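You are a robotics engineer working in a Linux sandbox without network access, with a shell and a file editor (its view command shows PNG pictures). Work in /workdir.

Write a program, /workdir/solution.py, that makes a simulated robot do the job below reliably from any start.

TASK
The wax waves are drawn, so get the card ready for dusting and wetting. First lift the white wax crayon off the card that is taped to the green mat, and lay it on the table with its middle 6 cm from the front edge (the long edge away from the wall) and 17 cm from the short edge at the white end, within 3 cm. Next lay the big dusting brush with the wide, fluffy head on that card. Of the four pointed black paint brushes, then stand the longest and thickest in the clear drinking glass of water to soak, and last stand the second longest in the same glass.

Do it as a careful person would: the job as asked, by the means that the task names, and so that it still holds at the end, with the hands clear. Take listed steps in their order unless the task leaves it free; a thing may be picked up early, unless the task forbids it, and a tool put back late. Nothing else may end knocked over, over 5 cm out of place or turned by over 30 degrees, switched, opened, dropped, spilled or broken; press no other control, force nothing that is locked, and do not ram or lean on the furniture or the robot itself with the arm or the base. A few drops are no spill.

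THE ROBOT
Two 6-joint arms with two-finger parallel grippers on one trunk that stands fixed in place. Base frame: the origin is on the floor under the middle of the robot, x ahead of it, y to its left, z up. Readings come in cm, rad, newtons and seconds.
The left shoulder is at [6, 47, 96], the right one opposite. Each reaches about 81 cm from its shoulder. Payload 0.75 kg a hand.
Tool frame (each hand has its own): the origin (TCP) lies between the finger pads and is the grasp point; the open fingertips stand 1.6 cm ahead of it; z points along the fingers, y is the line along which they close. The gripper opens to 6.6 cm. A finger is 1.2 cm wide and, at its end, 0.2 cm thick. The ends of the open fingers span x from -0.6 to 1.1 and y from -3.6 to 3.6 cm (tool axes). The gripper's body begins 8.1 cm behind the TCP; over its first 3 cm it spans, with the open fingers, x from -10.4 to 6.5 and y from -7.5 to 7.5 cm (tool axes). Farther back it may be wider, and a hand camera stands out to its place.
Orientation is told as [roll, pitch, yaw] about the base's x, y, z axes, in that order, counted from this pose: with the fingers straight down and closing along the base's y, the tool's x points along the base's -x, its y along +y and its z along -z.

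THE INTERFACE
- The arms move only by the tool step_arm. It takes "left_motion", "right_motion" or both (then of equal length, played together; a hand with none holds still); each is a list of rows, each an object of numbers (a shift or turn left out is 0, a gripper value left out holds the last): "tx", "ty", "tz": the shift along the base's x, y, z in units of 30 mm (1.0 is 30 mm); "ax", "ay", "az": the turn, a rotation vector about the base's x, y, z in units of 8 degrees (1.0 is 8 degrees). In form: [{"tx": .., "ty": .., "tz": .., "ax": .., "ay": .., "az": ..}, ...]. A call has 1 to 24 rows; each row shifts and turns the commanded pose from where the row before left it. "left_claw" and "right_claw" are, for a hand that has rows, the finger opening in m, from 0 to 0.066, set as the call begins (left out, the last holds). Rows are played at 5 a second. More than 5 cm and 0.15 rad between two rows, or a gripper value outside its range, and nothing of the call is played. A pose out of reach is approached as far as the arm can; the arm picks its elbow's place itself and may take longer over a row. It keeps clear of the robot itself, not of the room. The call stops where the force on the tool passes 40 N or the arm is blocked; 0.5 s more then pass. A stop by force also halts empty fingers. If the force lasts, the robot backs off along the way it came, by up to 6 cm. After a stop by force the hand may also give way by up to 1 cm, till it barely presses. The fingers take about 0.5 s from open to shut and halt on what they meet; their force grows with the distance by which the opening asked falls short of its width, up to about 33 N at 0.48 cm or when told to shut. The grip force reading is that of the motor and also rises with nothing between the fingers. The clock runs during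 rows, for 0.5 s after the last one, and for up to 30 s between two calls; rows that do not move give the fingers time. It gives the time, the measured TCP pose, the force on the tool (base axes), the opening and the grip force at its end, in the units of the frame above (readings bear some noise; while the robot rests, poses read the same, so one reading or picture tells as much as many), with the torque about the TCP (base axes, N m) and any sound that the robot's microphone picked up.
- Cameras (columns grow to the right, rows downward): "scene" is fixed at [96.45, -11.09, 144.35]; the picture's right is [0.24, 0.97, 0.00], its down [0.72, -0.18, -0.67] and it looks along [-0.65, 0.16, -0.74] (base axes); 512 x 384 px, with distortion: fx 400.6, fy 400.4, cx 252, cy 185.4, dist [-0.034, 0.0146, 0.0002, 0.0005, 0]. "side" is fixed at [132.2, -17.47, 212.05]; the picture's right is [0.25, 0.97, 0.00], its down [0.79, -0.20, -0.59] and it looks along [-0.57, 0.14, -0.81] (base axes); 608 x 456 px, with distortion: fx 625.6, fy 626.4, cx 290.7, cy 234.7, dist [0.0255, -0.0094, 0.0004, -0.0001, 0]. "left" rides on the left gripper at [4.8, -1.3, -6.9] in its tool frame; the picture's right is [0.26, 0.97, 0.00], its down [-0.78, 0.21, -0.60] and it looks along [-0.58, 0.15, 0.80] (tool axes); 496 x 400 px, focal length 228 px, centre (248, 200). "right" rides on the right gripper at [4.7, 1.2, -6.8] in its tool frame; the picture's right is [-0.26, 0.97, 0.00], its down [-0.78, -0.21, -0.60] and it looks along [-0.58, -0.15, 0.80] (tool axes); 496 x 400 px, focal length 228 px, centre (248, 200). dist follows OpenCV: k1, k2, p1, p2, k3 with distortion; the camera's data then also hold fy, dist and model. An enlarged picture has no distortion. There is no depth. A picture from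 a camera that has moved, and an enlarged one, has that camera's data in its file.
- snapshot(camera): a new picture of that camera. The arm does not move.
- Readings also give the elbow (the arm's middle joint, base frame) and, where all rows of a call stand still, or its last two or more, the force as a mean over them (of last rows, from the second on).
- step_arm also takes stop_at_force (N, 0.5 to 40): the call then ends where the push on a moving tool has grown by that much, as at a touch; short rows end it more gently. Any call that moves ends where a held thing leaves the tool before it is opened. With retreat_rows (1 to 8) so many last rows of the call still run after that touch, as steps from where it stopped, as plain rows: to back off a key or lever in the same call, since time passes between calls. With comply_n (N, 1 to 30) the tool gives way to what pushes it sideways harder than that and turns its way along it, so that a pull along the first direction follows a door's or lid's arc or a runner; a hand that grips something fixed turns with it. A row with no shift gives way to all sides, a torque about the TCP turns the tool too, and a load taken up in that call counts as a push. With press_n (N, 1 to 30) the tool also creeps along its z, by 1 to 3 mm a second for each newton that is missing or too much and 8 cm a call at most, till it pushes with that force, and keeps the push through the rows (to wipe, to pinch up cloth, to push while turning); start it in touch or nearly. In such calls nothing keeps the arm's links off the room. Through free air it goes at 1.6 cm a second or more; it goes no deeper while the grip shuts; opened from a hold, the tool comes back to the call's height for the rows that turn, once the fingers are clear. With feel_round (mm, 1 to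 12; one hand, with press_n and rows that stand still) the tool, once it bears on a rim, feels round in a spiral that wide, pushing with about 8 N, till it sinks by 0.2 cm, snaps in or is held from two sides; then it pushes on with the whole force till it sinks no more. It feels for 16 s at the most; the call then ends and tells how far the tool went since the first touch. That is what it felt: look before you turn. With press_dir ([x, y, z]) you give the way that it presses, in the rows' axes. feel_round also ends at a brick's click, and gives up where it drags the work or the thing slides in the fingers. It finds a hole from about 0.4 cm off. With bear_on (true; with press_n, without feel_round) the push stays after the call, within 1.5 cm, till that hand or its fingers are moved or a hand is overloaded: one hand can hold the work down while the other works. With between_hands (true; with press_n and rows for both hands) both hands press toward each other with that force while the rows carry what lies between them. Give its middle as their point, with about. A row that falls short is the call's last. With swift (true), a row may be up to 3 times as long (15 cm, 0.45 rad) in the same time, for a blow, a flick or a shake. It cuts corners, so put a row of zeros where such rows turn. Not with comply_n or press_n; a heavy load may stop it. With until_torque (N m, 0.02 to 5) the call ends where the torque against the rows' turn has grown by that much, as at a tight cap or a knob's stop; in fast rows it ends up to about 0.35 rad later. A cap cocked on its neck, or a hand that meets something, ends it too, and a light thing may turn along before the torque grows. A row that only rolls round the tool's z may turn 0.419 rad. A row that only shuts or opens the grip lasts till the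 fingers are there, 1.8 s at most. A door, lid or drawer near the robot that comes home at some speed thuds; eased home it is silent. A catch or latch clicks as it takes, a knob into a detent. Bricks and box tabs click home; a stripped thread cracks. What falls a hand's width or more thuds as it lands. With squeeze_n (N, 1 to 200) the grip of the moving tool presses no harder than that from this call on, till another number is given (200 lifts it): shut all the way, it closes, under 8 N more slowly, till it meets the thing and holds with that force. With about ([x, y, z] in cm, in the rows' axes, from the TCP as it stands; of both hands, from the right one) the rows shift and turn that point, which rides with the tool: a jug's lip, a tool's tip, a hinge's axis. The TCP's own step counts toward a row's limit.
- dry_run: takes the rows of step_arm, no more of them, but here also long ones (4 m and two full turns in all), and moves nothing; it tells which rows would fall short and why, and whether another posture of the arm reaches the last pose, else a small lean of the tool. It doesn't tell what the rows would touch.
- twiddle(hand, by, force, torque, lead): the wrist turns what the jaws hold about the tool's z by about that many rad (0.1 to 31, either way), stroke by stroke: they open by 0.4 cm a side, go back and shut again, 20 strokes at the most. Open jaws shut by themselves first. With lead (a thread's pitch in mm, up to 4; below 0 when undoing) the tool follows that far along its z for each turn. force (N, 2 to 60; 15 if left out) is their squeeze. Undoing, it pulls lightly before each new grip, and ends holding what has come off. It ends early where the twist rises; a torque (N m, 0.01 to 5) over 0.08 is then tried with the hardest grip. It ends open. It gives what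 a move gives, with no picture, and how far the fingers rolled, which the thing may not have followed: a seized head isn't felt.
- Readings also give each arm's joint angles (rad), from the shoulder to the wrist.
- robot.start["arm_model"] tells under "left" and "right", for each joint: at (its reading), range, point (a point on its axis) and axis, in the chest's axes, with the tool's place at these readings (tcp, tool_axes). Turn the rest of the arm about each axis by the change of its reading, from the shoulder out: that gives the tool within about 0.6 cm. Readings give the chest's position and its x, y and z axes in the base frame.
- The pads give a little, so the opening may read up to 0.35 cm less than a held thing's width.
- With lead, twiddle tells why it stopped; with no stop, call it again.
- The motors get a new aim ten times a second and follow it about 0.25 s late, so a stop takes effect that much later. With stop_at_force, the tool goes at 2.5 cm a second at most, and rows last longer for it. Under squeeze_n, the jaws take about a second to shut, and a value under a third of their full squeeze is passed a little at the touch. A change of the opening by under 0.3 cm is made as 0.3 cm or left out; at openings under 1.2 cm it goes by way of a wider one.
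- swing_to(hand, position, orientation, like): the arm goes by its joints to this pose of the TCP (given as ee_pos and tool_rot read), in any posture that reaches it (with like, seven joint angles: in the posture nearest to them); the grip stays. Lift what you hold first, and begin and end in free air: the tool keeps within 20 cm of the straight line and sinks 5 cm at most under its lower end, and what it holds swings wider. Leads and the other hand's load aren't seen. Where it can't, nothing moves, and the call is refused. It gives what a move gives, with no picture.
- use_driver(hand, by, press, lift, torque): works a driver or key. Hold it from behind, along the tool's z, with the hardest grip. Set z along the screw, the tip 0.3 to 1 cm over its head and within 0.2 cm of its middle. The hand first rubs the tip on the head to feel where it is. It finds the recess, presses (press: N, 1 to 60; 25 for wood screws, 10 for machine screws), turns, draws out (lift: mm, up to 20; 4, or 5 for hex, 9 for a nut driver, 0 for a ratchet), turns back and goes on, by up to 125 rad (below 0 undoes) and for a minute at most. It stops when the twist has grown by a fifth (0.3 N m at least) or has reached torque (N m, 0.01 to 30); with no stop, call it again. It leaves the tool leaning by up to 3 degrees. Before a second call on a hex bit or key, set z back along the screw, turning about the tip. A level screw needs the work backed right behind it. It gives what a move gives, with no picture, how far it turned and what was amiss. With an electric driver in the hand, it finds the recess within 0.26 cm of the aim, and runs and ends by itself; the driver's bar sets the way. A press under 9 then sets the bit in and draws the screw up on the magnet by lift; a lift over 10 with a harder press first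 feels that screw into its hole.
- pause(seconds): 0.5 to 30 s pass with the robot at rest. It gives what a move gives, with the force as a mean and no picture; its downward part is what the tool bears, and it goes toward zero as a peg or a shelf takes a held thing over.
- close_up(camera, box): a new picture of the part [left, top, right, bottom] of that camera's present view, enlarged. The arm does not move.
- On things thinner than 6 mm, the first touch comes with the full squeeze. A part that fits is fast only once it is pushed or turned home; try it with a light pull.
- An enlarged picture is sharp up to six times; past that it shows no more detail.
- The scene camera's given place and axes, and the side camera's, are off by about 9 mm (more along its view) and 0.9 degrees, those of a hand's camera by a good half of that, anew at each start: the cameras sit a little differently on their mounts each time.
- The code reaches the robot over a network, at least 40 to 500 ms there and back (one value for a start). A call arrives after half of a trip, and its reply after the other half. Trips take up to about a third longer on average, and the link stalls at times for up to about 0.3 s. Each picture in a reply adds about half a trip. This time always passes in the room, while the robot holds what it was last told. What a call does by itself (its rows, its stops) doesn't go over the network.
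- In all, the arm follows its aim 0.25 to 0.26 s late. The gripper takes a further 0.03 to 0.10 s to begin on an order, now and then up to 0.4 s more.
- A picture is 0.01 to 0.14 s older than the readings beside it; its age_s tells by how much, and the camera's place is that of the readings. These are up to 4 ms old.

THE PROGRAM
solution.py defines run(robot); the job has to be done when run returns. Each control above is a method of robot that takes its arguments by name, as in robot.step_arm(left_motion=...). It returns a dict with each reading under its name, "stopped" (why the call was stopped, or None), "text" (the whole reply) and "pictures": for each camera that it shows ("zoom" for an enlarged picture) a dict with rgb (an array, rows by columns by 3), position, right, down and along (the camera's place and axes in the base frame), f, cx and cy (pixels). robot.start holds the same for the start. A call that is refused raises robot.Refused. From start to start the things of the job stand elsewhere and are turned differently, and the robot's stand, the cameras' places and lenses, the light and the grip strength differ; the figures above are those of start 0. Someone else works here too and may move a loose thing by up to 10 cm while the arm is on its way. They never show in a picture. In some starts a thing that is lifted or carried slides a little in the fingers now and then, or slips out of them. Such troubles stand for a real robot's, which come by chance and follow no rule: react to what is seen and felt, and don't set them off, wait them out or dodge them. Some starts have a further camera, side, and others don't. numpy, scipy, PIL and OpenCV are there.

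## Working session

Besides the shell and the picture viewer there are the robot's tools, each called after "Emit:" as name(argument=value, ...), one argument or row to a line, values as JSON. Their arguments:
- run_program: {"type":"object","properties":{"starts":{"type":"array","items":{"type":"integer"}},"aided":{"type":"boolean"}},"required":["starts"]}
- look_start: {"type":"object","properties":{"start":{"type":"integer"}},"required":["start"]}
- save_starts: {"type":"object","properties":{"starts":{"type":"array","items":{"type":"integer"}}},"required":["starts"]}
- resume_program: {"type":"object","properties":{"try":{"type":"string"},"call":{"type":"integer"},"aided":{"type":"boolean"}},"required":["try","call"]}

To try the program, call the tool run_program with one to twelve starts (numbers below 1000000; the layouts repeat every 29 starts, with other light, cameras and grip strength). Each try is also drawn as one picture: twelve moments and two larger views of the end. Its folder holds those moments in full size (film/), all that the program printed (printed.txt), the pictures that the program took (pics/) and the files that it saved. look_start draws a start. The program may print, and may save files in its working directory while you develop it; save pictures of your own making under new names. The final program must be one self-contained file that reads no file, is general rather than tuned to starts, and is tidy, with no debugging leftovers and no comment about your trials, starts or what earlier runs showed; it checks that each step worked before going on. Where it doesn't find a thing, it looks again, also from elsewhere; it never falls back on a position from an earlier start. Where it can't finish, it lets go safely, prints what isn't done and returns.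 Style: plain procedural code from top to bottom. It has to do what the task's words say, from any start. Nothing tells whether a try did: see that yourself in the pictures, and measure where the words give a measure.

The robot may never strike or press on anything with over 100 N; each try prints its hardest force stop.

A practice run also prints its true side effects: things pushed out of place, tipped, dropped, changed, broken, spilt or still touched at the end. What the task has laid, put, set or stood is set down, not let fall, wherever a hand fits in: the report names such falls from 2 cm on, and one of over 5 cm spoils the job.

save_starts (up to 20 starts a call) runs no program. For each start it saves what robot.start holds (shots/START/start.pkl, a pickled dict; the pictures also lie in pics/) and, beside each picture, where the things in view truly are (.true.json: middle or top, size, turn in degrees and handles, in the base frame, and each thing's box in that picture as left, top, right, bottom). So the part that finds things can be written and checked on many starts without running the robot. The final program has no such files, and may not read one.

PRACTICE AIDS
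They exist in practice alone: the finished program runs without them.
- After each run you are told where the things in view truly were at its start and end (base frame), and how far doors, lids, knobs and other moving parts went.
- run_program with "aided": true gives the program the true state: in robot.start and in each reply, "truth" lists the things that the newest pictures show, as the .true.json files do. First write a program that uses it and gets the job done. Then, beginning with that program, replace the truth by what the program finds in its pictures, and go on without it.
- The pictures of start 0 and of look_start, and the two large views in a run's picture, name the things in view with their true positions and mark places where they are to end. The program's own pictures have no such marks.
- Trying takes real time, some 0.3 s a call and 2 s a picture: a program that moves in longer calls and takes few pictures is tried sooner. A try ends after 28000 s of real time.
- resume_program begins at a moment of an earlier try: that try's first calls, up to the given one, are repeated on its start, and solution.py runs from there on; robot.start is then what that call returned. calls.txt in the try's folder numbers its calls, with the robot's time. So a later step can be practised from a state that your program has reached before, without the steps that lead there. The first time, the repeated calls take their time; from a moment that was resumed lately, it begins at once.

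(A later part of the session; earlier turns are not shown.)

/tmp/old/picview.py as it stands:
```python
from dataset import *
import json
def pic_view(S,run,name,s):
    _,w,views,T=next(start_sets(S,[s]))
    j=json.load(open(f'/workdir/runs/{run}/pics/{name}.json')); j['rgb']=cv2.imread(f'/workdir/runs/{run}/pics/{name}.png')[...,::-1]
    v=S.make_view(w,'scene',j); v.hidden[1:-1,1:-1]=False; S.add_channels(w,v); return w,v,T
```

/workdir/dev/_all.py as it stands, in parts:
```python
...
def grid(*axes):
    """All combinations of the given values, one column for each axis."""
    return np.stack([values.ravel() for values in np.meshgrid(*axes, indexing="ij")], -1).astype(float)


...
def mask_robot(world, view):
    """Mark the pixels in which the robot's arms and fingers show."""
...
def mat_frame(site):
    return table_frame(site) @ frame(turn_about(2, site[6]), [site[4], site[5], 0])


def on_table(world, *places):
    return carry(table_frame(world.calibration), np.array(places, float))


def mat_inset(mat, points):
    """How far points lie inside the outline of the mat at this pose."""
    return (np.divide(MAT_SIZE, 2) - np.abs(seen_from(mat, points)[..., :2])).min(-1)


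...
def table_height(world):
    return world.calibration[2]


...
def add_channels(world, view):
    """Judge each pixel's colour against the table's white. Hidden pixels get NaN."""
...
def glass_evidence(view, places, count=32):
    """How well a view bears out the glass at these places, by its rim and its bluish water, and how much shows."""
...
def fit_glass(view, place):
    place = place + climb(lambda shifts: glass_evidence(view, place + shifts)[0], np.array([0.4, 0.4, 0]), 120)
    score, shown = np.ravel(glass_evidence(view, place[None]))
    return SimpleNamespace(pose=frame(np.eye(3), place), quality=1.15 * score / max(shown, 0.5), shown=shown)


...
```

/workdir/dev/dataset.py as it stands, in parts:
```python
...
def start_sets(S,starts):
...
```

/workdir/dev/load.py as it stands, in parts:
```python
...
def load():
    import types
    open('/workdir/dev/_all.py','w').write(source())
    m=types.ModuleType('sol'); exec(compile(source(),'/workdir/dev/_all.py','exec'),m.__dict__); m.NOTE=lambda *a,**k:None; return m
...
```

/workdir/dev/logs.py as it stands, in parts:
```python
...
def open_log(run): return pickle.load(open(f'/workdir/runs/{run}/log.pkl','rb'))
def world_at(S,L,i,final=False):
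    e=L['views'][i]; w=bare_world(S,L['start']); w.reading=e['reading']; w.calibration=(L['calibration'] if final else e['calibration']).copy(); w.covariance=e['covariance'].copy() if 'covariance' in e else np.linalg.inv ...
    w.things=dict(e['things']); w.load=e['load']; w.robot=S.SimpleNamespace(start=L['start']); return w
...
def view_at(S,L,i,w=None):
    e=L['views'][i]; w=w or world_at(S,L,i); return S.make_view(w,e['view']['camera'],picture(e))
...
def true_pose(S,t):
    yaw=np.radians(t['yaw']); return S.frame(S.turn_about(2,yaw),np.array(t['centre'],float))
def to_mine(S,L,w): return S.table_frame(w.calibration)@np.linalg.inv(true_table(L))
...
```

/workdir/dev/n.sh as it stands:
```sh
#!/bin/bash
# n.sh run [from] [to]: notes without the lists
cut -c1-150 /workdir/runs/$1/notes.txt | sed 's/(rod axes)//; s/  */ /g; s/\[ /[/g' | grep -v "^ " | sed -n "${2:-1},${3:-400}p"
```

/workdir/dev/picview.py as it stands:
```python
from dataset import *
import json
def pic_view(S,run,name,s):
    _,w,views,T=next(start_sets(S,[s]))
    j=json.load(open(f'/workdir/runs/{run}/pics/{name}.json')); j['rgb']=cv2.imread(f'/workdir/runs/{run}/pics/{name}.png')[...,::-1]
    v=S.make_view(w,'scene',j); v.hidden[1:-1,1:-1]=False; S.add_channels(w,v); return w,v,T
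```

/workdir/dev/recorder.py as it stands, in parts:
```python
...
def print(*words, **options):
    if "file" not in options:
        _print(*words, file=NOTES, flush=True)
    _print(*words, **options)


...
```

```bash
cd /workdir && cat dev/sum.py; for s in 60 61 62 70; do echo "== $s"; dev/n.sh 026_start$s | grep "INJECT\|mat \|hold\|leg\|search.*glass\|calibrate\|Trying\|refused" | cut -c1-125; done
```

```text
"""sum.py run-prefix: one line for each try"""
import sys,glob,re
for d in sorted(sum([glob.glob('/workdir/runs/%s*'%a) for a in sys.argv[1:]],[])):
    t=open(d+'/notes.txt').read().split('\n')
    print(d.split('/')[-1],re.findall(r'(\d+s)\]',''.join(t))[-1],'|',' | '.join(l[:110].replace('Trying again, as ','') for l in t if l and l[0] not in '[ '))
== 60
[6 v2 18s] calibrate left 36 48 1.67
[19 v6 56s] calibrate right 31 48 3.31
[22 v7 66s] calibrate right 36 48 0.49
[24 v8 70s] calibrate right 28 48 0.7
[32 v12 86s] search scene glass q 1.03 shown 1.00 err [0.02 -0.13 0. ]
[36 v16 86s] INJECT white crayon [-3.51 4.53 0. ]
Trying again, as something has moved while the hand was on its way.
[76 v33 166s] INJECT dusting brush [7.71 1.38 0. ]
Trying again, as something has moved while the hand was on its way.
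[100 v44 212s] mat 0.14 0.86
[101 v45 212s] mat search [1.2 4.2 -0.3] 0.94 0.94
[133 v57 269s] INJECT glass [2.52 -4.48 0. ]
[139 v60 280s] search scene glass q 1.07 shown 0.92 err [0.04 -0.07 0. ]
[141 v62 280s] mat 0.0 0.0
[141 v62 280s] hold 0.5 0.0 1.81 longest paint q 0.00 shown 0.00 err [0.33 0.16 0.13] yaw -139.2/-140.0 pitch -58.6/61
[147 v67 287s] mat 0.0 0.0
[147 v67 287s] hold 0.25 -0.01 1.78 longest paint q 0.00 shown 0.00 err [0.6 0.09 0.31] yaw -150.6/-150.0 pitch -59.2/61
[169 v77 322s] INJECT second longest paint brush [4.83 -6.79 0. ]
[173 v79 334s] calibrate left 37 47 0.55
[174 v80 334s] refused scene second longest q 0.65 shown 1.00 err [-17.09 8.55 0.19] yaw -83.2/72.0 pitch 0.6/1
Trying again, as something has moved while the hand was on its way.
[196 v89 375s] INJECT glass [-1.45 -5.48 0. ]
[201 v92 382s] search scene glass q 0.93 shown 1.00 err [-0.01 0.03 0. ]
[203 v94 382s] mat 0.0 0.0
[203 v94 382s] hold 0.75 0.0 1.16 second longest q 0.00 shown 0.00 err [0.3 -0.08 -0.01] yaw 61.7/63.0 pitch -64.8/68
[209 v99 390s] mat 0.0 0.0
[209 v99 390s] hold -0.25 -0.03 1.45 second longest q 0.00 shown 0.00 err [0.06 -0.06 0.13] yaw 89.7/90.0 pitch -62.6/65
== 61
[30 v12 78s] search scene glass q 1.02 shown 1.00 err [0.05 -0.03 0. ]
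[34 v16 78s] INJECT white crayon [-5.99 -3.46 0. ]
Trying again, as something has moved while the hand was on its way.
[73 v33 150s] INJECT dusting brush [8.44 -3.02 0. ]
Trying again, as something has moved while the hand was on its way.
[97 v44 190s] mat 0.08 0.89
[98 v45 190s] mat search [3. 1.2 -0.18] 0.92 0.92
[107 v50 203s] leg right off [0.38 0.16 1.02] turn [0.7 -0.99 -0.2 ]
[129 v57 237s] INJECT glass [4.56 6.69 0. ]
[134 v60 245s] search scene glass q 1.03 shown 1.00 err [0.09 0.02 0. ]
[136 v62 245s] mat 0.0 0.0
[136 v62 245s] hold 0.25 -0.01 1.35 longest paint q 0.00 shown 0.00 err [0.32 0.02 0.11] yaw -81.2/-80.0 pitch -58.7/67
[143 v67 255s] mat 0.0 0.0
[143 v67 255s] hold 0.25 0.02 1.22 longest paint q 0.00 shown 0.00 err [0.54 0.06 0.1 ] yaw -104.3/-105.0 pitch -61.0/65
[165 v77 290s] INJECT second longest paint brush [4.89 6.22 0. ]
[170 v80 300s] refused scene second longest q 0.91 shown 1.00 err [-0.13 -0.02 0.02] yaw 49.4/49.0 pitch 0.6/1
[171 v81 300s] refused right second longest q 0.64 shown 1.00 err [6.37 -0.04 -0.04] yaw -130.9/49.0 pitch 0.6/1
Trying again, as something has moved while the hand was on its way.
[195 v90 346s] INJECT glass [-5.1 -4.41 0. ]
[202 v93 362s] search scene glass q 0.95 shown 1.00 err [0.07 0.01 0. ]
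[204 v95 362s] mat 0.0 0.0
[204 v95 362s] hold 0.25 0.0 1.5 second longest q 0.00 shown 0.00 err [0.06 0.03 0.17] yaw 119.9/121.0 pitch -62.6/63
[211 v100 370s] mat 0.0 0.0
[211 v100 370s] hold 0.0 0.03 1.44 second longest q 0.00 shown 0.00 err [0.08 -0.01 0.05] yaw 116.7/120.0 pitch -65.8/68
== 62
[6 v2 14s] calibrate left 34 48 5.27
[10 v3 27s] calibrate left 35 48 6.81
[31 v12 74s] search scene glass q 0.87 shown 1.00 err [-0.02 -0.05 0. ]
[35 v16 74s] INJECT white crayon [6.7 -4.97 0. ]
Trying again, as something has moved while the hand was on its way.
[75 v33 141s] INJECT dusting brush [6.84 -3.26 0. ]
Trying again, as something has moved while the hand was on its way.
[100 v44 179s] mat 0.14 0.92
[101 v45 179s] mat search [3. 1.2 -0.24] 0.89 0.89
[132 v57 223s] INJECT glass [8.38 -2.08 0. ]
[137 v60 231s] search scene glass q 0.90 shown 1.00 err [0.23 0.12 0. ]
[139 v62 231s] mat 0.0 0.0
[139 v62 231s] hold -0.25 0.02 1.58 longest paint q 0.00 shown 0.00 err [-0.24 -0.26 0.03] yaw -167.0/-168.0 pitch -56.1/56
[146 v67 239s] mat 0.0 0.0
[146 v67 239s] hold 0.25 0.02 1.58 longest paint q 0.00 shown 0.00 err [-0.07 -0.19 0.25] yaw -165.2/-167.0 pitch -60.0/61
[169 v77 274s] INJECT second longest paint brush [5.98 4.24 0. ]
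Trying again, as something has moved while the hand was on its way.
[196 v88 320s] INJECT glass [-3.51 -4.1 0. ]
[202 v91 332s] search scene glass q 0.89 shown 0.96 err [0.23 0.1 0. ]
[204 v93 332s] mat 0.0 0.0
[204 v93 332s] hold 2.75 -0.1 1.3 second longest q 0.00 shown 0.00 err [1.86 -0.08 0.72] yaw 53.9/50.0 pitch -59.5/69
[210 v98 337s] mat 0.0 0.0
[210 v98 337s] hold -1.0 0.05 1.31 second longest q 0.00 shown 0.00 err [0.89 -0.1 0.5 ] yaw 39.5/38.0 pitch -66.3/76
[219 v104 344s] calibrate left 92 117 0.75
== 70
[6 v2 16s] calibrate left 33 48 2.8
[31 v12 78s] search scene glass q 0.67 shown 1.00 err [-0.04 -0.08 0. ]
[35 v16 78s] INJECT white crayon [5.14 -5.22 0. ]
Trying again, as something has moved while the hand was on its way.
[72 v32 139s] INJECT dusting brush [4.32 -6.6 0. ]
Trying again, as something has moved while the hand was on its way.
[96 v43 175s] mat 0.31 0.81
[97 v44 175s] mat search [-0. 1.2 -0.3] 0.72 0.89
[126 v54 218s] INJECT glass [7.61 2.32 0. ]
[132 v57 228s] search scene glass q 0.42 shown 0.91 err [33.23 -29.52 0. ]
[134 v59 228s] mat 0.0 0.0
[134 v59 228s] hold 0.0 -0.03 1.58 longest paint q 0.00 shown 0.00 err [0.18 -0.05 0.27] yaw -123.1/-123.0 pitch -57.5/59
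Trying again, as the longest paint brush can't be brought to its place.
[149 v62 259s] search scene glass q 0.68 shown 1.00 err [-0. 0.1 0. ]
[172 v71 291s] mat 0.0 0.0
[172 v71 291s] hold 0.0 -0.03 1.77 longest paint q 0.00 shown 0.00 err [0.06 -0.02 0.2 ] yaw -124.0/-124.0 pitch -58.1/60
[194 v81 319s] INJECT second longest paint brush [6.53 2.28 0. ]
[198 v84 323s] refused right second longest q 0.28 shown 1.00 err [-44.53 17.52 0.48] yaw -142.2/54.0 pitch 0.6/1
[199 v85 323s] refused right second longest q 0.32 shown 1.00 err [-44.56 17.84 0.48] yaw -141.8/54.0 pitch 0.6/1
Trying again, as something has moved while the hand was on its way.
[221 v94 355s] INJECT glass [2.95 -4.33 0. ]
[226 v97 363s] search scene glass none
[226 v97 363s] search left glass q 0.94 shown 1.00 err [-0.05 -0.05 0. ]
[228 v99 363s] mat 0.0 0.0
[228 v99 363s] hold 0.0 0.0 1.23 second longest q 0.00 shown 0.00 err [0.28 0.04 0.23] yaw 7.7/9.0 pitch -64.8/88
[234 v104 367s] mat 0.0 0.0
[234 v104 367s] hold -0.25 0.02 1.18 second longest q 0.00 shown 0.00 err [-0.02 0.12 0.11] yaw 15.6/15.0 pitch -64.4/90
```

View /workdir/runs/026_start70/film.png

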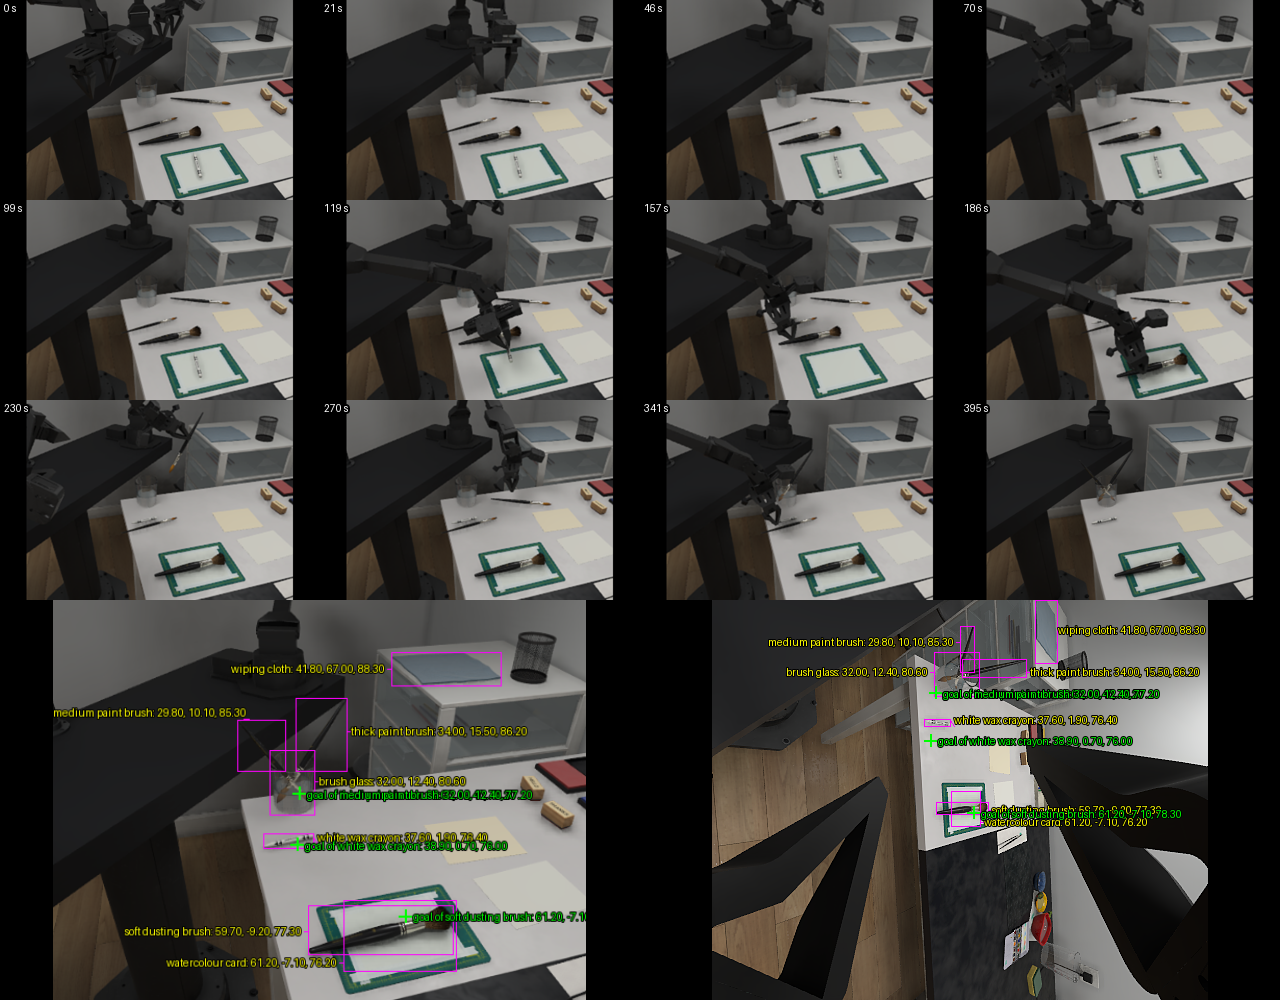

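```bash
cd /workdir && export OPENBLAS_NUM_THREADS=1 && cat > dev/t49.py <<'E'
"""glass: true against best false"""
from picview import *
S=load(); R=[]
def sets():
    if sys.argv[1]=='starts':
        for s,w,views,T in start_sets(S,range(0,40,1)):
            for v in views: yield '%d%s'%(s,v.camera[0]),w,v,T
    else:
      for run in sys.argv[1:]:
        L=open_log(run)
        for i,e in enumerate(L['views']):
            if i<11 or i%2: continue
            w=world_at(S,L,i); v=view_at(S,L,i,w); v.pose=e['view']['pose']; S.mask_robot(w,v); M=to_mine(S,L,w)
            t=[t for t in L['start']['truth'] if t['name']=='brush glass' and 'centre' in t][0]
            yield run[:3]+run[9:]+'/%d%s'%(i,v.camera[0]),w,v,{'glass':M@true_pose(S,t)}
for lab,w,v,T in sets():
    if 'glass' not in T: continue
    S.add_channels(w,v); p=T['glass'][:3,3].copy(); p[2]=S.table_height(w); f=S.fit_glass(v,p)
    places=S.on_table(w,*S.grid(np.arange(0,50,.4),np.arange(0,45,.4),[0])); sc=S.glass_evidence(v,places,16)[0]; far=np.linalg.norm(places-p,axis=1)>2
    g=S.fit_glass(v,places[far][sc[far].argmax()]); off=far&(S.mat_inset(S.mat_frame(w.calibration),places)<-3); h=S.fit_glass(v,places[off][sc[off].argmax()])
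    d=lambda x:np.linalg.norm(x.pose[:3,3]-p)
    R.append((f.quality,f.shown,g.quality*(g.shown>.6)*(d(g)>1.5),h.quality*(h.shown>.6)*(d(h)>1.5),v.camera=='scene'))
    if R[-1][3]>.4 or (f.shown>.8 and f.quality<.5 and v.camera=='scene'): print(lab,np.array(R[-1]),d(h))
R=np.array(R); m=R[:,1]>.6
for c in (1,0): print('true',np.percentile(R[m&(R[:,4]==c),0],[0,2,5,10,25,50]))
print('false',np.percentile(R[:,2],[50,90,98,100]),'off mat',np.percentile(R[:,3],[50,90,98,100]))
E
(python dev/t49.py starts > dev/o1.txt 2>&1 &); python dev/t49.py 026_start70 026_start60 025_start57 023_start69 023_start53 021_start28; sleep 3; cat dev/o1.txt
```

```text
02670/94s [0.46 1.   0.41 0.21 1.  ] 20.634132227131577
02670/104s [0.47 1.   0.41 0.19 1.  ] 27.615365455099703
02353/56s [0.51 0.23 0.41 0.41 1.  ] 5.083310343679569
true [0.46 0.47 0.52 0.65 0.83 0.9 ]
true [0.34 0.41 0.44 0.5  0.64 0.84]
false [0.25 0.34 0.42 0.46] off mat [0.24 0.32 0.35 0.41]
3s [0.48 1.   0.27 0.27 1.  ] 11.955170493706639
6l [1.1  1.   0.42 0.43 0.  ] 21.20682086321914
10s [0.43 1.   0.25 0.25 1.  ] 18.45086052085282
26l [0.91 1.   0.91 0.91 0.  ] 2.363265178533284
true [0.43 0.47 0.53 0.55 0.6  0.81]
true [0.67 0.74 0.82 0.9  0.94 1.01]
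false [0.25 0.32 0.37 0.91] off mat [0.25 0.31 0.37 0.91]
```

```bash
cd /workdir && cat dev/build.sh && wc -l src/*.py && cat src/10_head.py src/20_arm.py
```

```text
#!/bin/bash
cd /workdir
if [ "$1" = final ]; then cat src/*.py | grep -v '^ *NOTE(' | python -c "import sys; sys.stdout.write(sys.stdin.read().rstrip()+'\n')" > solution.py; else cat src/*.py dev/recorder.py $1 > solution.py; fi
python -c "import ast;ast.parse(open('solution.py').read())" && wc -l solution.py
  215 src/10_head.py
  171 src/20_arm.py
  284 src/30_cam.py
  387 src/40_things.py
  322 src/50_plan.py
  141 src/60_look.py
  187 src/70_job.py
 1707 total
"""Clear the card, lay the dusting brush on it and stand the two longest paint brushes in the glass.

The program first calibrates its cameras and arms on the edges of the mat and the table. It then
finds the things by matching their known shapes in the pictures, plans each grasp and delivery
with clearance checks, and looks again before every touch and after every step.
Lengths are in cm, angles in rad, and poses are 4 x 4 matrices in the base frame.
"""
from itertools import product
from types import SimpleNamespace

import cv2
import numpy as np
from scipy.linalg import block_diag
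from scipy.ndimage import gaussian_filter1d, map_coordinates
from scipy.spatial.distance import cdist
from scipy.spatial.transform import Rotation

HANDS = ("left", "right")
CAMERAS = ("scene",) + HANDS
UP = np.array([0.0, 0.0, 1.0])

# The job.
CRAYON, DUSTER, GLASS = "white crayon", "dusting brush", "glass"
THICK, MEDIUM, THIN = "longest paint brush", "second longest paint brush", "third longest paint brush"
THINGS = (GLASS, DUSTER, THICK, MEDIUM, CRAYON)
STEPS = {CRAYON: "lay the white crayon near the table's front edge",
         DUSTER: "lay the dusting brush on the card",
         THICK: "stand the longest paint brush in the glass",
         MEDIUM: "stand the second longest paint brush in the glass"}
ATTEMPTS = 14
CRAYON_GOAL = (17.0, 6.0)  # from the short edge, from the front edge
CRAYON_TOLERANCE = 3.0

# Sizes of the furniture and the things.
USUAL_TABLE_HEIGHT = 75.0
WHITE_END = (48.0, 70.0)  # along the front edge, toward the wall
MAT_SIZE, MAT_THICKNESS = (14.9, 19.8), 0.2
MAT_CORNERS = np.array([[-1, -1, 0], [1, -1, 0], [1, 1, 0], [-1, 1, 0]]) * np.r_[MAT_SIZE, 0] / 2
CARD_SIZE = (10.8, 14.0)
GLASS_HEIGHT, GLASS_FLOOR, GLASS_RIM, WATER_RADIUS, WATER_LEVEL = 9.1, 1.2, 3.88, 3.7, 4.0
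STAND_FRONT, STAND_TOP = 17.0, 83.3
FREE_SIDEWAYS, FURNITURE_TOP = 51.0, 104.0  # beyond and below these the hands could meet other furniture

# The channels that are made from each picture.
IS_BLACK, IS_ORANGE, IS_JET, LOG_LIGHT, COOLNESS, DARKNESS, WARMTH = range(7)
# How a stretch of a rod should look: a channel, its weights on the rod and beside it, and a constant.
BLACK, ORANGE, JET = (IS_BLACK, 2, -1, -1), (IS_ORANGE, 2, -1, -1), (IS_JET, 2, -1, -1)
BARE, BEYOND, ANY = (IS_BLACK, -1, 1, 0), (IS_BLACK, -3, 3, 0), (IS_BLACK, 0, 0, 0)
# The crayon and the brushes are rods. From butt to tip: distance, radius, and the look from there on.
PROFILES = {
    CRAYON: [(0, 0.4, ANY), (9.6, 0.4, ANY)],
    DUSTER: [(-1.2, 0.28, BARE), (0, 0.28, JET), (3, 0.6, JET), (7, 0.88, JET), (9, 0.97, JET), (12.2, 0.8, BARE),
             (15.8, 0.65, ORANGE), (18.9, 1.55, ORANGE), (19.4, 1.4, ANY), (19.8, 0.9, ANY)],
    THICK: [(-2, 0.2, BEYOND), (0, 0.2, BLACK), (5, 0.42, BLACK), (10.5, 0.57, BLACK), (14.55, 0.55, BARE),
            (19.15, 0.38, ORANGE), (20.5, 0.53, ORANGE), (21.7, 0.3, ANY), (22.5, 0.05, ANY)],
    MEDIUM: [(-2, 0.15, BEYOND), (0, 0.15, BLACK), (5, 0.3, BLACK), (10, 0.44, BLACK), (13.3, 0.37, BARE),
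             (17.5, 0.27, ORANGE), (18.4, 0.33, ORANGE), (19.1, 0.22, ANY), (20, 0.05, ANY)],
    THIN: [(-2, 0.12, BEYOND), (0, 0.12, BLACK), (9, 0.3, BLACK), (12.3, 0.26, BARE), (16.2, 0.2, ORANGE),
           (17.4, 0.16, ANY), (18.2, 0.05, ANY)]}
CRAYON_PRINT = ([0.95, 1.25, 1.6, 1.9, 2.9, 3.2], [0.3, 0, 0, 1, 1, 0])  # distance from the label's middle, ink
# The height of a lying rod's middle and its slope.
RESTING = {CRAYON: (0.42, 0), DUSTER: (1.0, 0.05), THICK: (0.55, 0), MEDIUM: (0.42, 0.01), THIN: (0.3, 0)}

# The gripper, in tool axes.
OPEN = 6.6
FINGER_TIP = np.array([0.38, 0.0, 1.6])
FINGER_BALLS = np.array([  # x, y outward from the pad, z, radius
    [0.0, 0.1, 1.48, 0.12], [0.76, 0.1, 1.48, 0.12], [-0.2, 0.4, 0.5, 0.33], [1.0, 0.4, 0.5, 0.33],
    [-0.5, 0.7, -0.7, 0.52], [1.0, 0.7, -0.7, 0.52], [-0.9, 1.15, -2.2, 0.85], [1.1, 1.15, -2.2, 0.85],
    [-1.3, 1.6, -4.0, 1.2], [1.6, 1.6, -4.0, 1.2], [-1.5, 1.7, -6.0, 1.25], [1.7, 1.7, -6.0, 1.25]])
RAIL_BALLS = np.array([[x, y, z, 1.0] for x in (-1.3, 1.3) for y in np.linspace(-6.8, 6.8, 9) for z in (-8.6, -10.2)])
BODY_BALLS = np.array([[0, 0, -11, 3.4], [0, 0, -15, 3.2], [0, 0, -20, 3.6], [-5.5, 0, -11, 2.0], [-8.8, 0, -11.4, 3.3],
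                       [3.2, 0, -8.8, 1.5], [5.2, -1.3, -8.1, 1.4], [5.2, 1.3, -8.1, 1.4]])
FINGER_OUTLINE = np.array([[1.668, 1.833, -2.4], [0.855, 0.119, 1.6], [0.85, -0.036, 1.6], [-0.117, -0.045, 1.6],
                           [-1.522, 0.333, -2.4]])

# Ways through free air: the share of the way and of its bow at even steps of time.
PROGRESS = (1 - np.cos(np.linspace(0, np.pi, 41)))[:, None] / 2
ARCH = (4 * PROGRESS * (1 - PROGRESS)) ** 0.3
FRICTION = np.array([0.0025, 0.016, 0.006, 0.0025, 0.003, 0.003])  # how far each joint trails its command

# How the things are handled.
GRIP_PLACES = {CRAYON: [0, -1, 1], DUSTER: [-0.5, -2, 0.8, -3.5],  # from the middle toward the tip, the best first
               THICK: [-2.5, -4, -1, -5.5, -7], MEDIUM: [-2, -3.5, -0.5, -5, -6.5]}
GRIP_PITCHES = np.radians([0, 10, -10, 20, -20, 28, -28, 36, -36, 44, -44])
GRIP_ROLLS = np.radians([0, 8, -8, 15, -15, 20, -20, 23, -23, 26, -26, 30, -30])
HOVER, PRESS, SQUEEZE = 6.5, 0.3, 22.0
GRIP_PLAY, RELEASE_PLAY = 1.5, 1.0  # how much wider than the thing the fingers are opened

# How far a fit may move a lying rod in its own axes, and how well fits have to score.
LYING_SPREAD = np.array([1.0, 0.3, 0, 0, 0, 0.04]) + 1e-9
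RAISED_FIT, DOUBTFUL_FIT, GOOD_FIT, SURE_FIT = 0.3, 0.32, 0.42, 0.55

# Where the calibration keeps its numbers: the table's pose and the mat's place and turn on it,
# then for each camera the error of its mount, and for each arm its joint offsets and sag.
SITE, MAT = np.arange(7), np.arange(4, 7)
ERRORS = {"scene": np.arange(7, 13), "left": np.arange(13, 29), "right": np.arange(29, 45)}
ARM_SPREAD = [0.35, 0.35, 0.7] + [0.007] * 3 + [0.01, 0.03, 0.03, 0.025, 0.04, 0.035] + [0.012, 0.02, 0.03, 0.015]
CALIBRATION_SPREAD = np.array([3, 3, 2, 0.06, 1, 1, 0.03] + [0.9] * 3 + [0.015] * 3 + ARM_SPREAD * 2)


class Trouble(Exception):
    """A step can't go on as planned."""


# ---------------------------------------------------------------- geometry

def unit(vectors):
    return vectors / np.maximum(np.linalg.norm(vectors, axis=-1, keepdims=True), 1e-9)


def dot(a, b):
    return (a * b).sum(-1)


def heading(angle):
    return np.stack([np.cos(angle), np.sin(angle), np.zeros_like(angle)], -1)


def yaw_of(pose):
    return np.arctan2(pose[..., 1, 0], pose[..., 0, 0])


def turn(vectors):
    vectors = np.asarray(vectors, float)
    return Rotation.from_rotvec(vectors.reshape(-1, 3)).as_matrix().reshape(vectors.shape + (3,))


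def turn_about(axis, angle):
    return turn(np.multiply.outer(angle, np.eye(3)[axis]))


def turn_between(start, end):
    return Rotation.from_matrix(end[..., :3, :3] @ np.swapaxes(start[..., :3, :3], -1, -2)).as_rotvec()


def frame(axes, origin):
    pose = np.zeros(np.broadcast_shapes(np.shape(axes)[:-2], np.shape(origin)[:-1]) + (4, 4))
    pose[..., :3, :3], pose[..., :3, 3], pose[..., 3, 3] = axes, origin, 1
    return pose


def nudge(change):
    return frame(turn(change[..., 3:]), change[..., :3])


def shifted(pose, shift):
    return frame(pose[..., :3, :3], pose[..., :3, 3] + shift)


def turned(pose, axis, angle):
    """The pose turned about one of its own axes."""
    return pose @ frame(turn_about(axis, angle), np.zeros(3))


def carry(pose, points):
    """Points given in the pose's own axes, in the base frame."""
    return np.asarray(points) @ np.swapaxes(pose[..., :3, :3], -1, -2) + pose[..., None, :3, 3]


def seen_from(pose, points):
    """Points given in the base frame, in the pose's own axes."""
    return (points - pose[..., None, :3, 3]) @ pose[..., :3, :3]


def grid(*axes):
    """All combinations of the given values, one column for each axis."""
    return np.stack([values.ravel() for values in np.meshgrid(*axes, indexing="ij")], -1).astype(float)


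def make_balls(centres, radii):
    """Balls are rows of x, y, z and radius."""
    return np.concatenate([centres, np.broadcast_to(np.reshape(radii, (-1, 1)), centres.shape[:-1] + (1,))], -1)


def corner_gap(first, second):
    """Signed distance from the region in which both measures are negative."""
    return np.hypot(np.maximum(first, 0), np.maximum(second, 0)) + np.minimum(np.maximum(first, second), 0)


def blocked_share(eyes, points, balls, margin=0.7):
    """The share of the points that the balls hide from the eye."""
    rays = points - eyes[..., None, :]
    offsets = balls[..., :3] - eyes[..., None, :]
    along = offsets @ np.swapaxes(unit(rays), -1, -2)
    near = dot(offsets, offsets)[..., None] - along ** 2 < (balls[..., 3:] + margin) ** 2
    return (near & (along > 0) & (along < np.linalg.norm(rays, axis=-1)[..., None, :])).any(-2).mean(-1)


def ramp(values, low, high):
    return np.clip((values - low) / (high - low), 0, 1)


def slopes(function, values, step=1e-4):
    """A vector function's Jacobian."""
    value = function(values)
    return np.stack([(function(values + step * change) - value) / step for change in np.eye(len(values))], -1)


def with_variants(random, trials, count, scale):
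    """The trials of a random search, followed by so many new ones near them."""
    parents = trials[random.integers(len(trials), size=count)]
    return np.concatenate([trials, parents + scale * random.normal(size=parents.shape)])


def climb(score, spread, count=300):
    """The values near zero that score best, by a random search that narrows from the given spread."""
    random = np.random.default_rng(0)
    trials = np.zeros((1, len(spread)))
    for scale in (1, 0.5, 0.3, 0.15, 0.08, 0.04):
        trials = with_variants(random, trials, count, scale)
        trials = trials[np.argsort(-score(trials * spread))[:count // 40]]
    return trials[0] * spread


# ---------------------------------------------------------------- the arms

def describe_arm(start, hand):
    """Link lengths, joint ranges and camera mount. The left arm's angles are mirrored to match the right's."""
    model = start["arm_model"][hand]
    joints = [0, 1, 3, 4, 5, 6]
    points = np.array(model["point"])[joints] + start["chest position"]
    shoulder, elbow, wrist = points[1], points[2], points[4]
    signs = np.array([-1, 1, 1, -1, 1, -1] if hand == "left" else [1] * 6)
    ranges = np.sort(np.array(model["range"])[joints] * signs[:, None])
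    crank = np.arccos(unit(elbow - shoulder)[2]) - model["at"][1]
    ranges[2, 0] = crank
    return SimpleNamespace(
        joints=joints, signs=signs, ranges=ranges, shoulder=shoulder, crank=crank,
        upper=np.linalg.norm(elbow - shoulder), fore=np.linalg.norm(wrist - elbow),
        hand=np.linalg.norm(np.add(model["tcp"], start["chest position"]) - wrist),
        mount=np.linalg.inv(read_pose(start, hand)) @ given_pose(start["pictures"][hand]))


def read_pose(reading, hand):
    axes = Rotation.from_euler("xyz", reading[hand + "_tool_rot"]).as_matrix() @ np.diag([-1.0, 1.0, -1.0])
    return frame(axes, reading[hand + "_ee_pos"])


def read_angles(world, hand):
    arm = world.arms[hand]
    return np.array(world.reading[hand + "_joint angles"])[arm.joints] * arm.signs


def arm_chain(arm, angles):
    """The elbow, the wrist and the tool's pose at these joint angles."""
    swing = turn_about(2, angles[..., 0])
    elbow = arm.shoulder + arm.upper * (swing @ turn_about(1, angles[..., 1] + arm.crank))[..., 2]
    forearm = swing @ turn_about(1, angles[..., 1] + angles[..., 2])
    wrist = elbow + arm.fore * forearm[..., 2]
    axes = forearm @ turn_about(2, angles[..., 3]) @ turn_about(1, angles[..., 4]) @ turn_about(2, angles[..., 5])
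    return elbow, wrist, frame(axes, wrist + arm.hand * axes[..., 2])


def arm_angles(arm, pose):
    """Joint angles, elbow up, for a tool pose. Out of reach, the arm comes out stretched."""
    reach = pose[..., :3, 3] - arm.hand * pose[..., :3, 2] - arm.shoulder
    distance = np.linalg.norm(reach, axis=-1)
    bend = np.arccos(np.clip((distance ** 2 - arm.upper ** 2 - arm.fore ** 2) / (2 * arm.upper * arm.fore), -1, 1))
    lift = np.arccos(reach[..., 2] / distance)
    lift = lift - np.arctan2(arm.fore * np.sin(bend), arm.upper + arm.fore * np.cos(bend))
    swing = np.arctan2(reach[..., 1], reach[..., 0])
    rest = np.swapaxes(turn_about(2, swing) @ turn_about(1, lift + bend), -1, -2) @ pose[..., :3, :3]
    return np.stack([swing, lift - arm.crank, bend + arm.crank, np.arctan2(rest[..., 1, 2], rest[..., 0, 2]),
                     np.arccos(np.clip(rest[..., 2, 2], -1, 1)), np.arctan2(rest[..., 2, 1], -rest[..., 2, 0])], -1)


def joint_room(arm, angles):
    """How far the joints stay from their stops, from a stretched elbow and from a straight wrist."""
    room = np.minimum(angles - arm.ranges[:, 0], arm.ranges[:, 1] - angles).min(-1)
    return np.minimum(room, angles[..., 4] - 0.1)


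def joint_errors(arm, errors, angles):
    """True minus read joint angles: fixed offsets and sag that grows with the hand's lever."""
    elbow, wrist, pose = arm_chain(arm, angles)
    weight = pose[..., :3, 3] - 11 * pose[..., :3, 2]
    outward, forearm = heading(angles[..., 0]), unit(wrist - elbow)
    moment = np.cross(UP, weight - wrist)
    levers = np.stack([dot(weight - arm.shoulder, outward), dot(weight - elbow, outward), dot(moment, forearm),
                       dot(moment, unit(np.cross(forearm, pose[..., :3, 2])))], -1)
    sag = np.zeros_like(angles)
    sag[..., 1:5] = errors[12:] * levers / 50
    return errors[6:12] + sag


def arm_correction(arm, errors, angles):
    """The motion that takes poses as they are read to where they truly are."""
    true = arm_chain(arm, angles + joint_errors(arm, errors, angles))[2]
    return true @ np.linalg.inv(arm_chain(arm, angles)[2])


def errors_of(world, name):
    return world.calibration[ERRORS[name]]


def tool_pose(world, hand):
    correction = arm_correction(world.arms[hand], errors_of(world, hand), read_angles(world, hand))
    return correction @ read_pose(world.reading, hand)


def opening(world, hand):
    return world.reading[hand + "_gripper_width"]


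def finger_balls(width, side):
    return (FINGER_BALLS + [0, width / 2, 0, 0]) * [1, side, 1, 1]


def arm_parts(arm, pose, width):
    """The gripper and the arm as groups of balls, the finger tips first."""
    elbow, wrist, _ = arm_chain(arm, arm_angles(arm, pose))
    groups = [finger_balls(width, 1), finger_balls(width, -1), RAIL_BALLS, *np.split(BODY_BALLS, [3, 5])]
    parts = [make_balls(carry(pose, balls[:, :3]), balls[:, 3]) for balls in groups]
    for start, end in ((wrist, elbow), (elbow, arm.shoulder)):
        centres = start[..., None, :] + np.linspace(0, 0.8, 6)[:, None] * (end - start)[..., None, :]
        parts.append(make_balls(centres, 4.0))
    return parts


# ---------------------------------------------------------------- moving

def straight_path(arm, start, end, count):
    """Joint angles along a straight line of the tool."""
    share = np.linspace(0, 1, count)[:, None]
    axes = turn(share * turn_between(start, end)) @ start[:3, :3]
    return arm_angles(arm, frame(axes, start[:3, 3] + share * (end - start)[:3, 3]))


def rows_between(poses):
    moves = np.c_[np.diff(poses[:, :3, 3], axis=0) / 3, turn_between(poses[:-1], poses[1:]) / np.radians(8)]
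    return [dict(zip(("tx", "ty", "tz", "ax", "ay", "az"), map(float, move))) for move in moves]


def play(world, hand, rows, **options):
    """Play rows and tell why they were stopped, if they were. A stop makes the measured pose the commanded one."""
    world.reading = world.robot.step_arm(**{hand + "_motion": rows}, **options)
    if world.reading["stopped"]:
        world.leads[hand], world.aims[hand] = np.zeros(6), tool_pose(world, hand)
    return world.reading["stopped"]


def follow(world, hand, path, pace):
    """Play a path of true joint angles, at about `pace` cm a row, with each joint's command ahead by its friction."""
    arm, leads = world.arms[hand], [world.leads[hand]]
    for step in np.diff(path, axis=0):
        leads.append(np.clip(leads[-1] + 8 * step, -FRICTION, FRICTION))
    world.leads[hand], world.aims[hand] = leads[-1], arm_chain(arm, path[-1])[2]
    path = path - joint_errors(arm, errors_of(world, hand), path) + leads
    poses = arm_chain(arm, path)[2]
    steps = np.maximum.reduce([np.linalg.norm(np.diff(poses[:, :3, 3], axis=0), axis=1) / pace,
                               np.linalg.norm(turn_between(poses[:-1], poses[1:]), axis=1) / 0.11,
                               np.abs(np.diff(path, axis=0)).max(1) / 0.15])
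    progress = np.r_[0, np.cumsum(steps + 1e-6)]
    marks = np.cumsum(np.r_[0, 0.5, np.ones(int(progress[-1])), 0.5])
    path = np.stack([np.interp(marks / marks[-1] * progress[-1], progress, angles) for angles in path.T], -1)
    rows = rows_between(arm_chain(arm, path)[2]) + [{}]
    for first in range(0, len(rows), 24):
        stopped = play(world, hand, rows[first:first + 24])
        if stopped:
            raise Trouble("the %s hand was stopped (%s)" % (hand, stopped))


def slide(world, hand, targets, pressing=False):
    """Move straight from pose to pose. Each leg starts from the measured pose, and so makes up for what the one
    before fell short; but a hand that presses on something starts from the pose that it was aiming at."""
    for leg, target in enumerate(targets):
        start = world.aims[hand] if pressing and leg == 0 else tool_pose(world, hand)
        follow(world, hand, straight_path(world.arms[hand], start, target, 30), 1.2)
        NOTE(world, "leg", hand, "off", (tool_pose(world, hand) - target)[:3, 3], "turn", np.degrees(turn_between(target, tool_pose(world, hand))), quiet=np.abs((tool_pose(world, hand) - target)[:3, 3]).max() < 1.0)


def ease(world, hand):
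    """Take the lead off the joints' commands, so that the resting hand presses less."""
    angles, lead = read_angles(world, hand), world.leads[hand]
    world.leads[hand] = np.zeros(6)
    play(world, hand, rows_between(arm_chain(world.arms[hand], np.array([angles + lead, angles]))[2]))


def set_opening(world, hand, width, rows=3, **options):
    for _ in range(3):
        if not play(world, hand, [{}] * rows, **{hand + "_claw": width / 100}, **options):
            return
    raise Trouble("the %s fingers are blocked" % hand)
```

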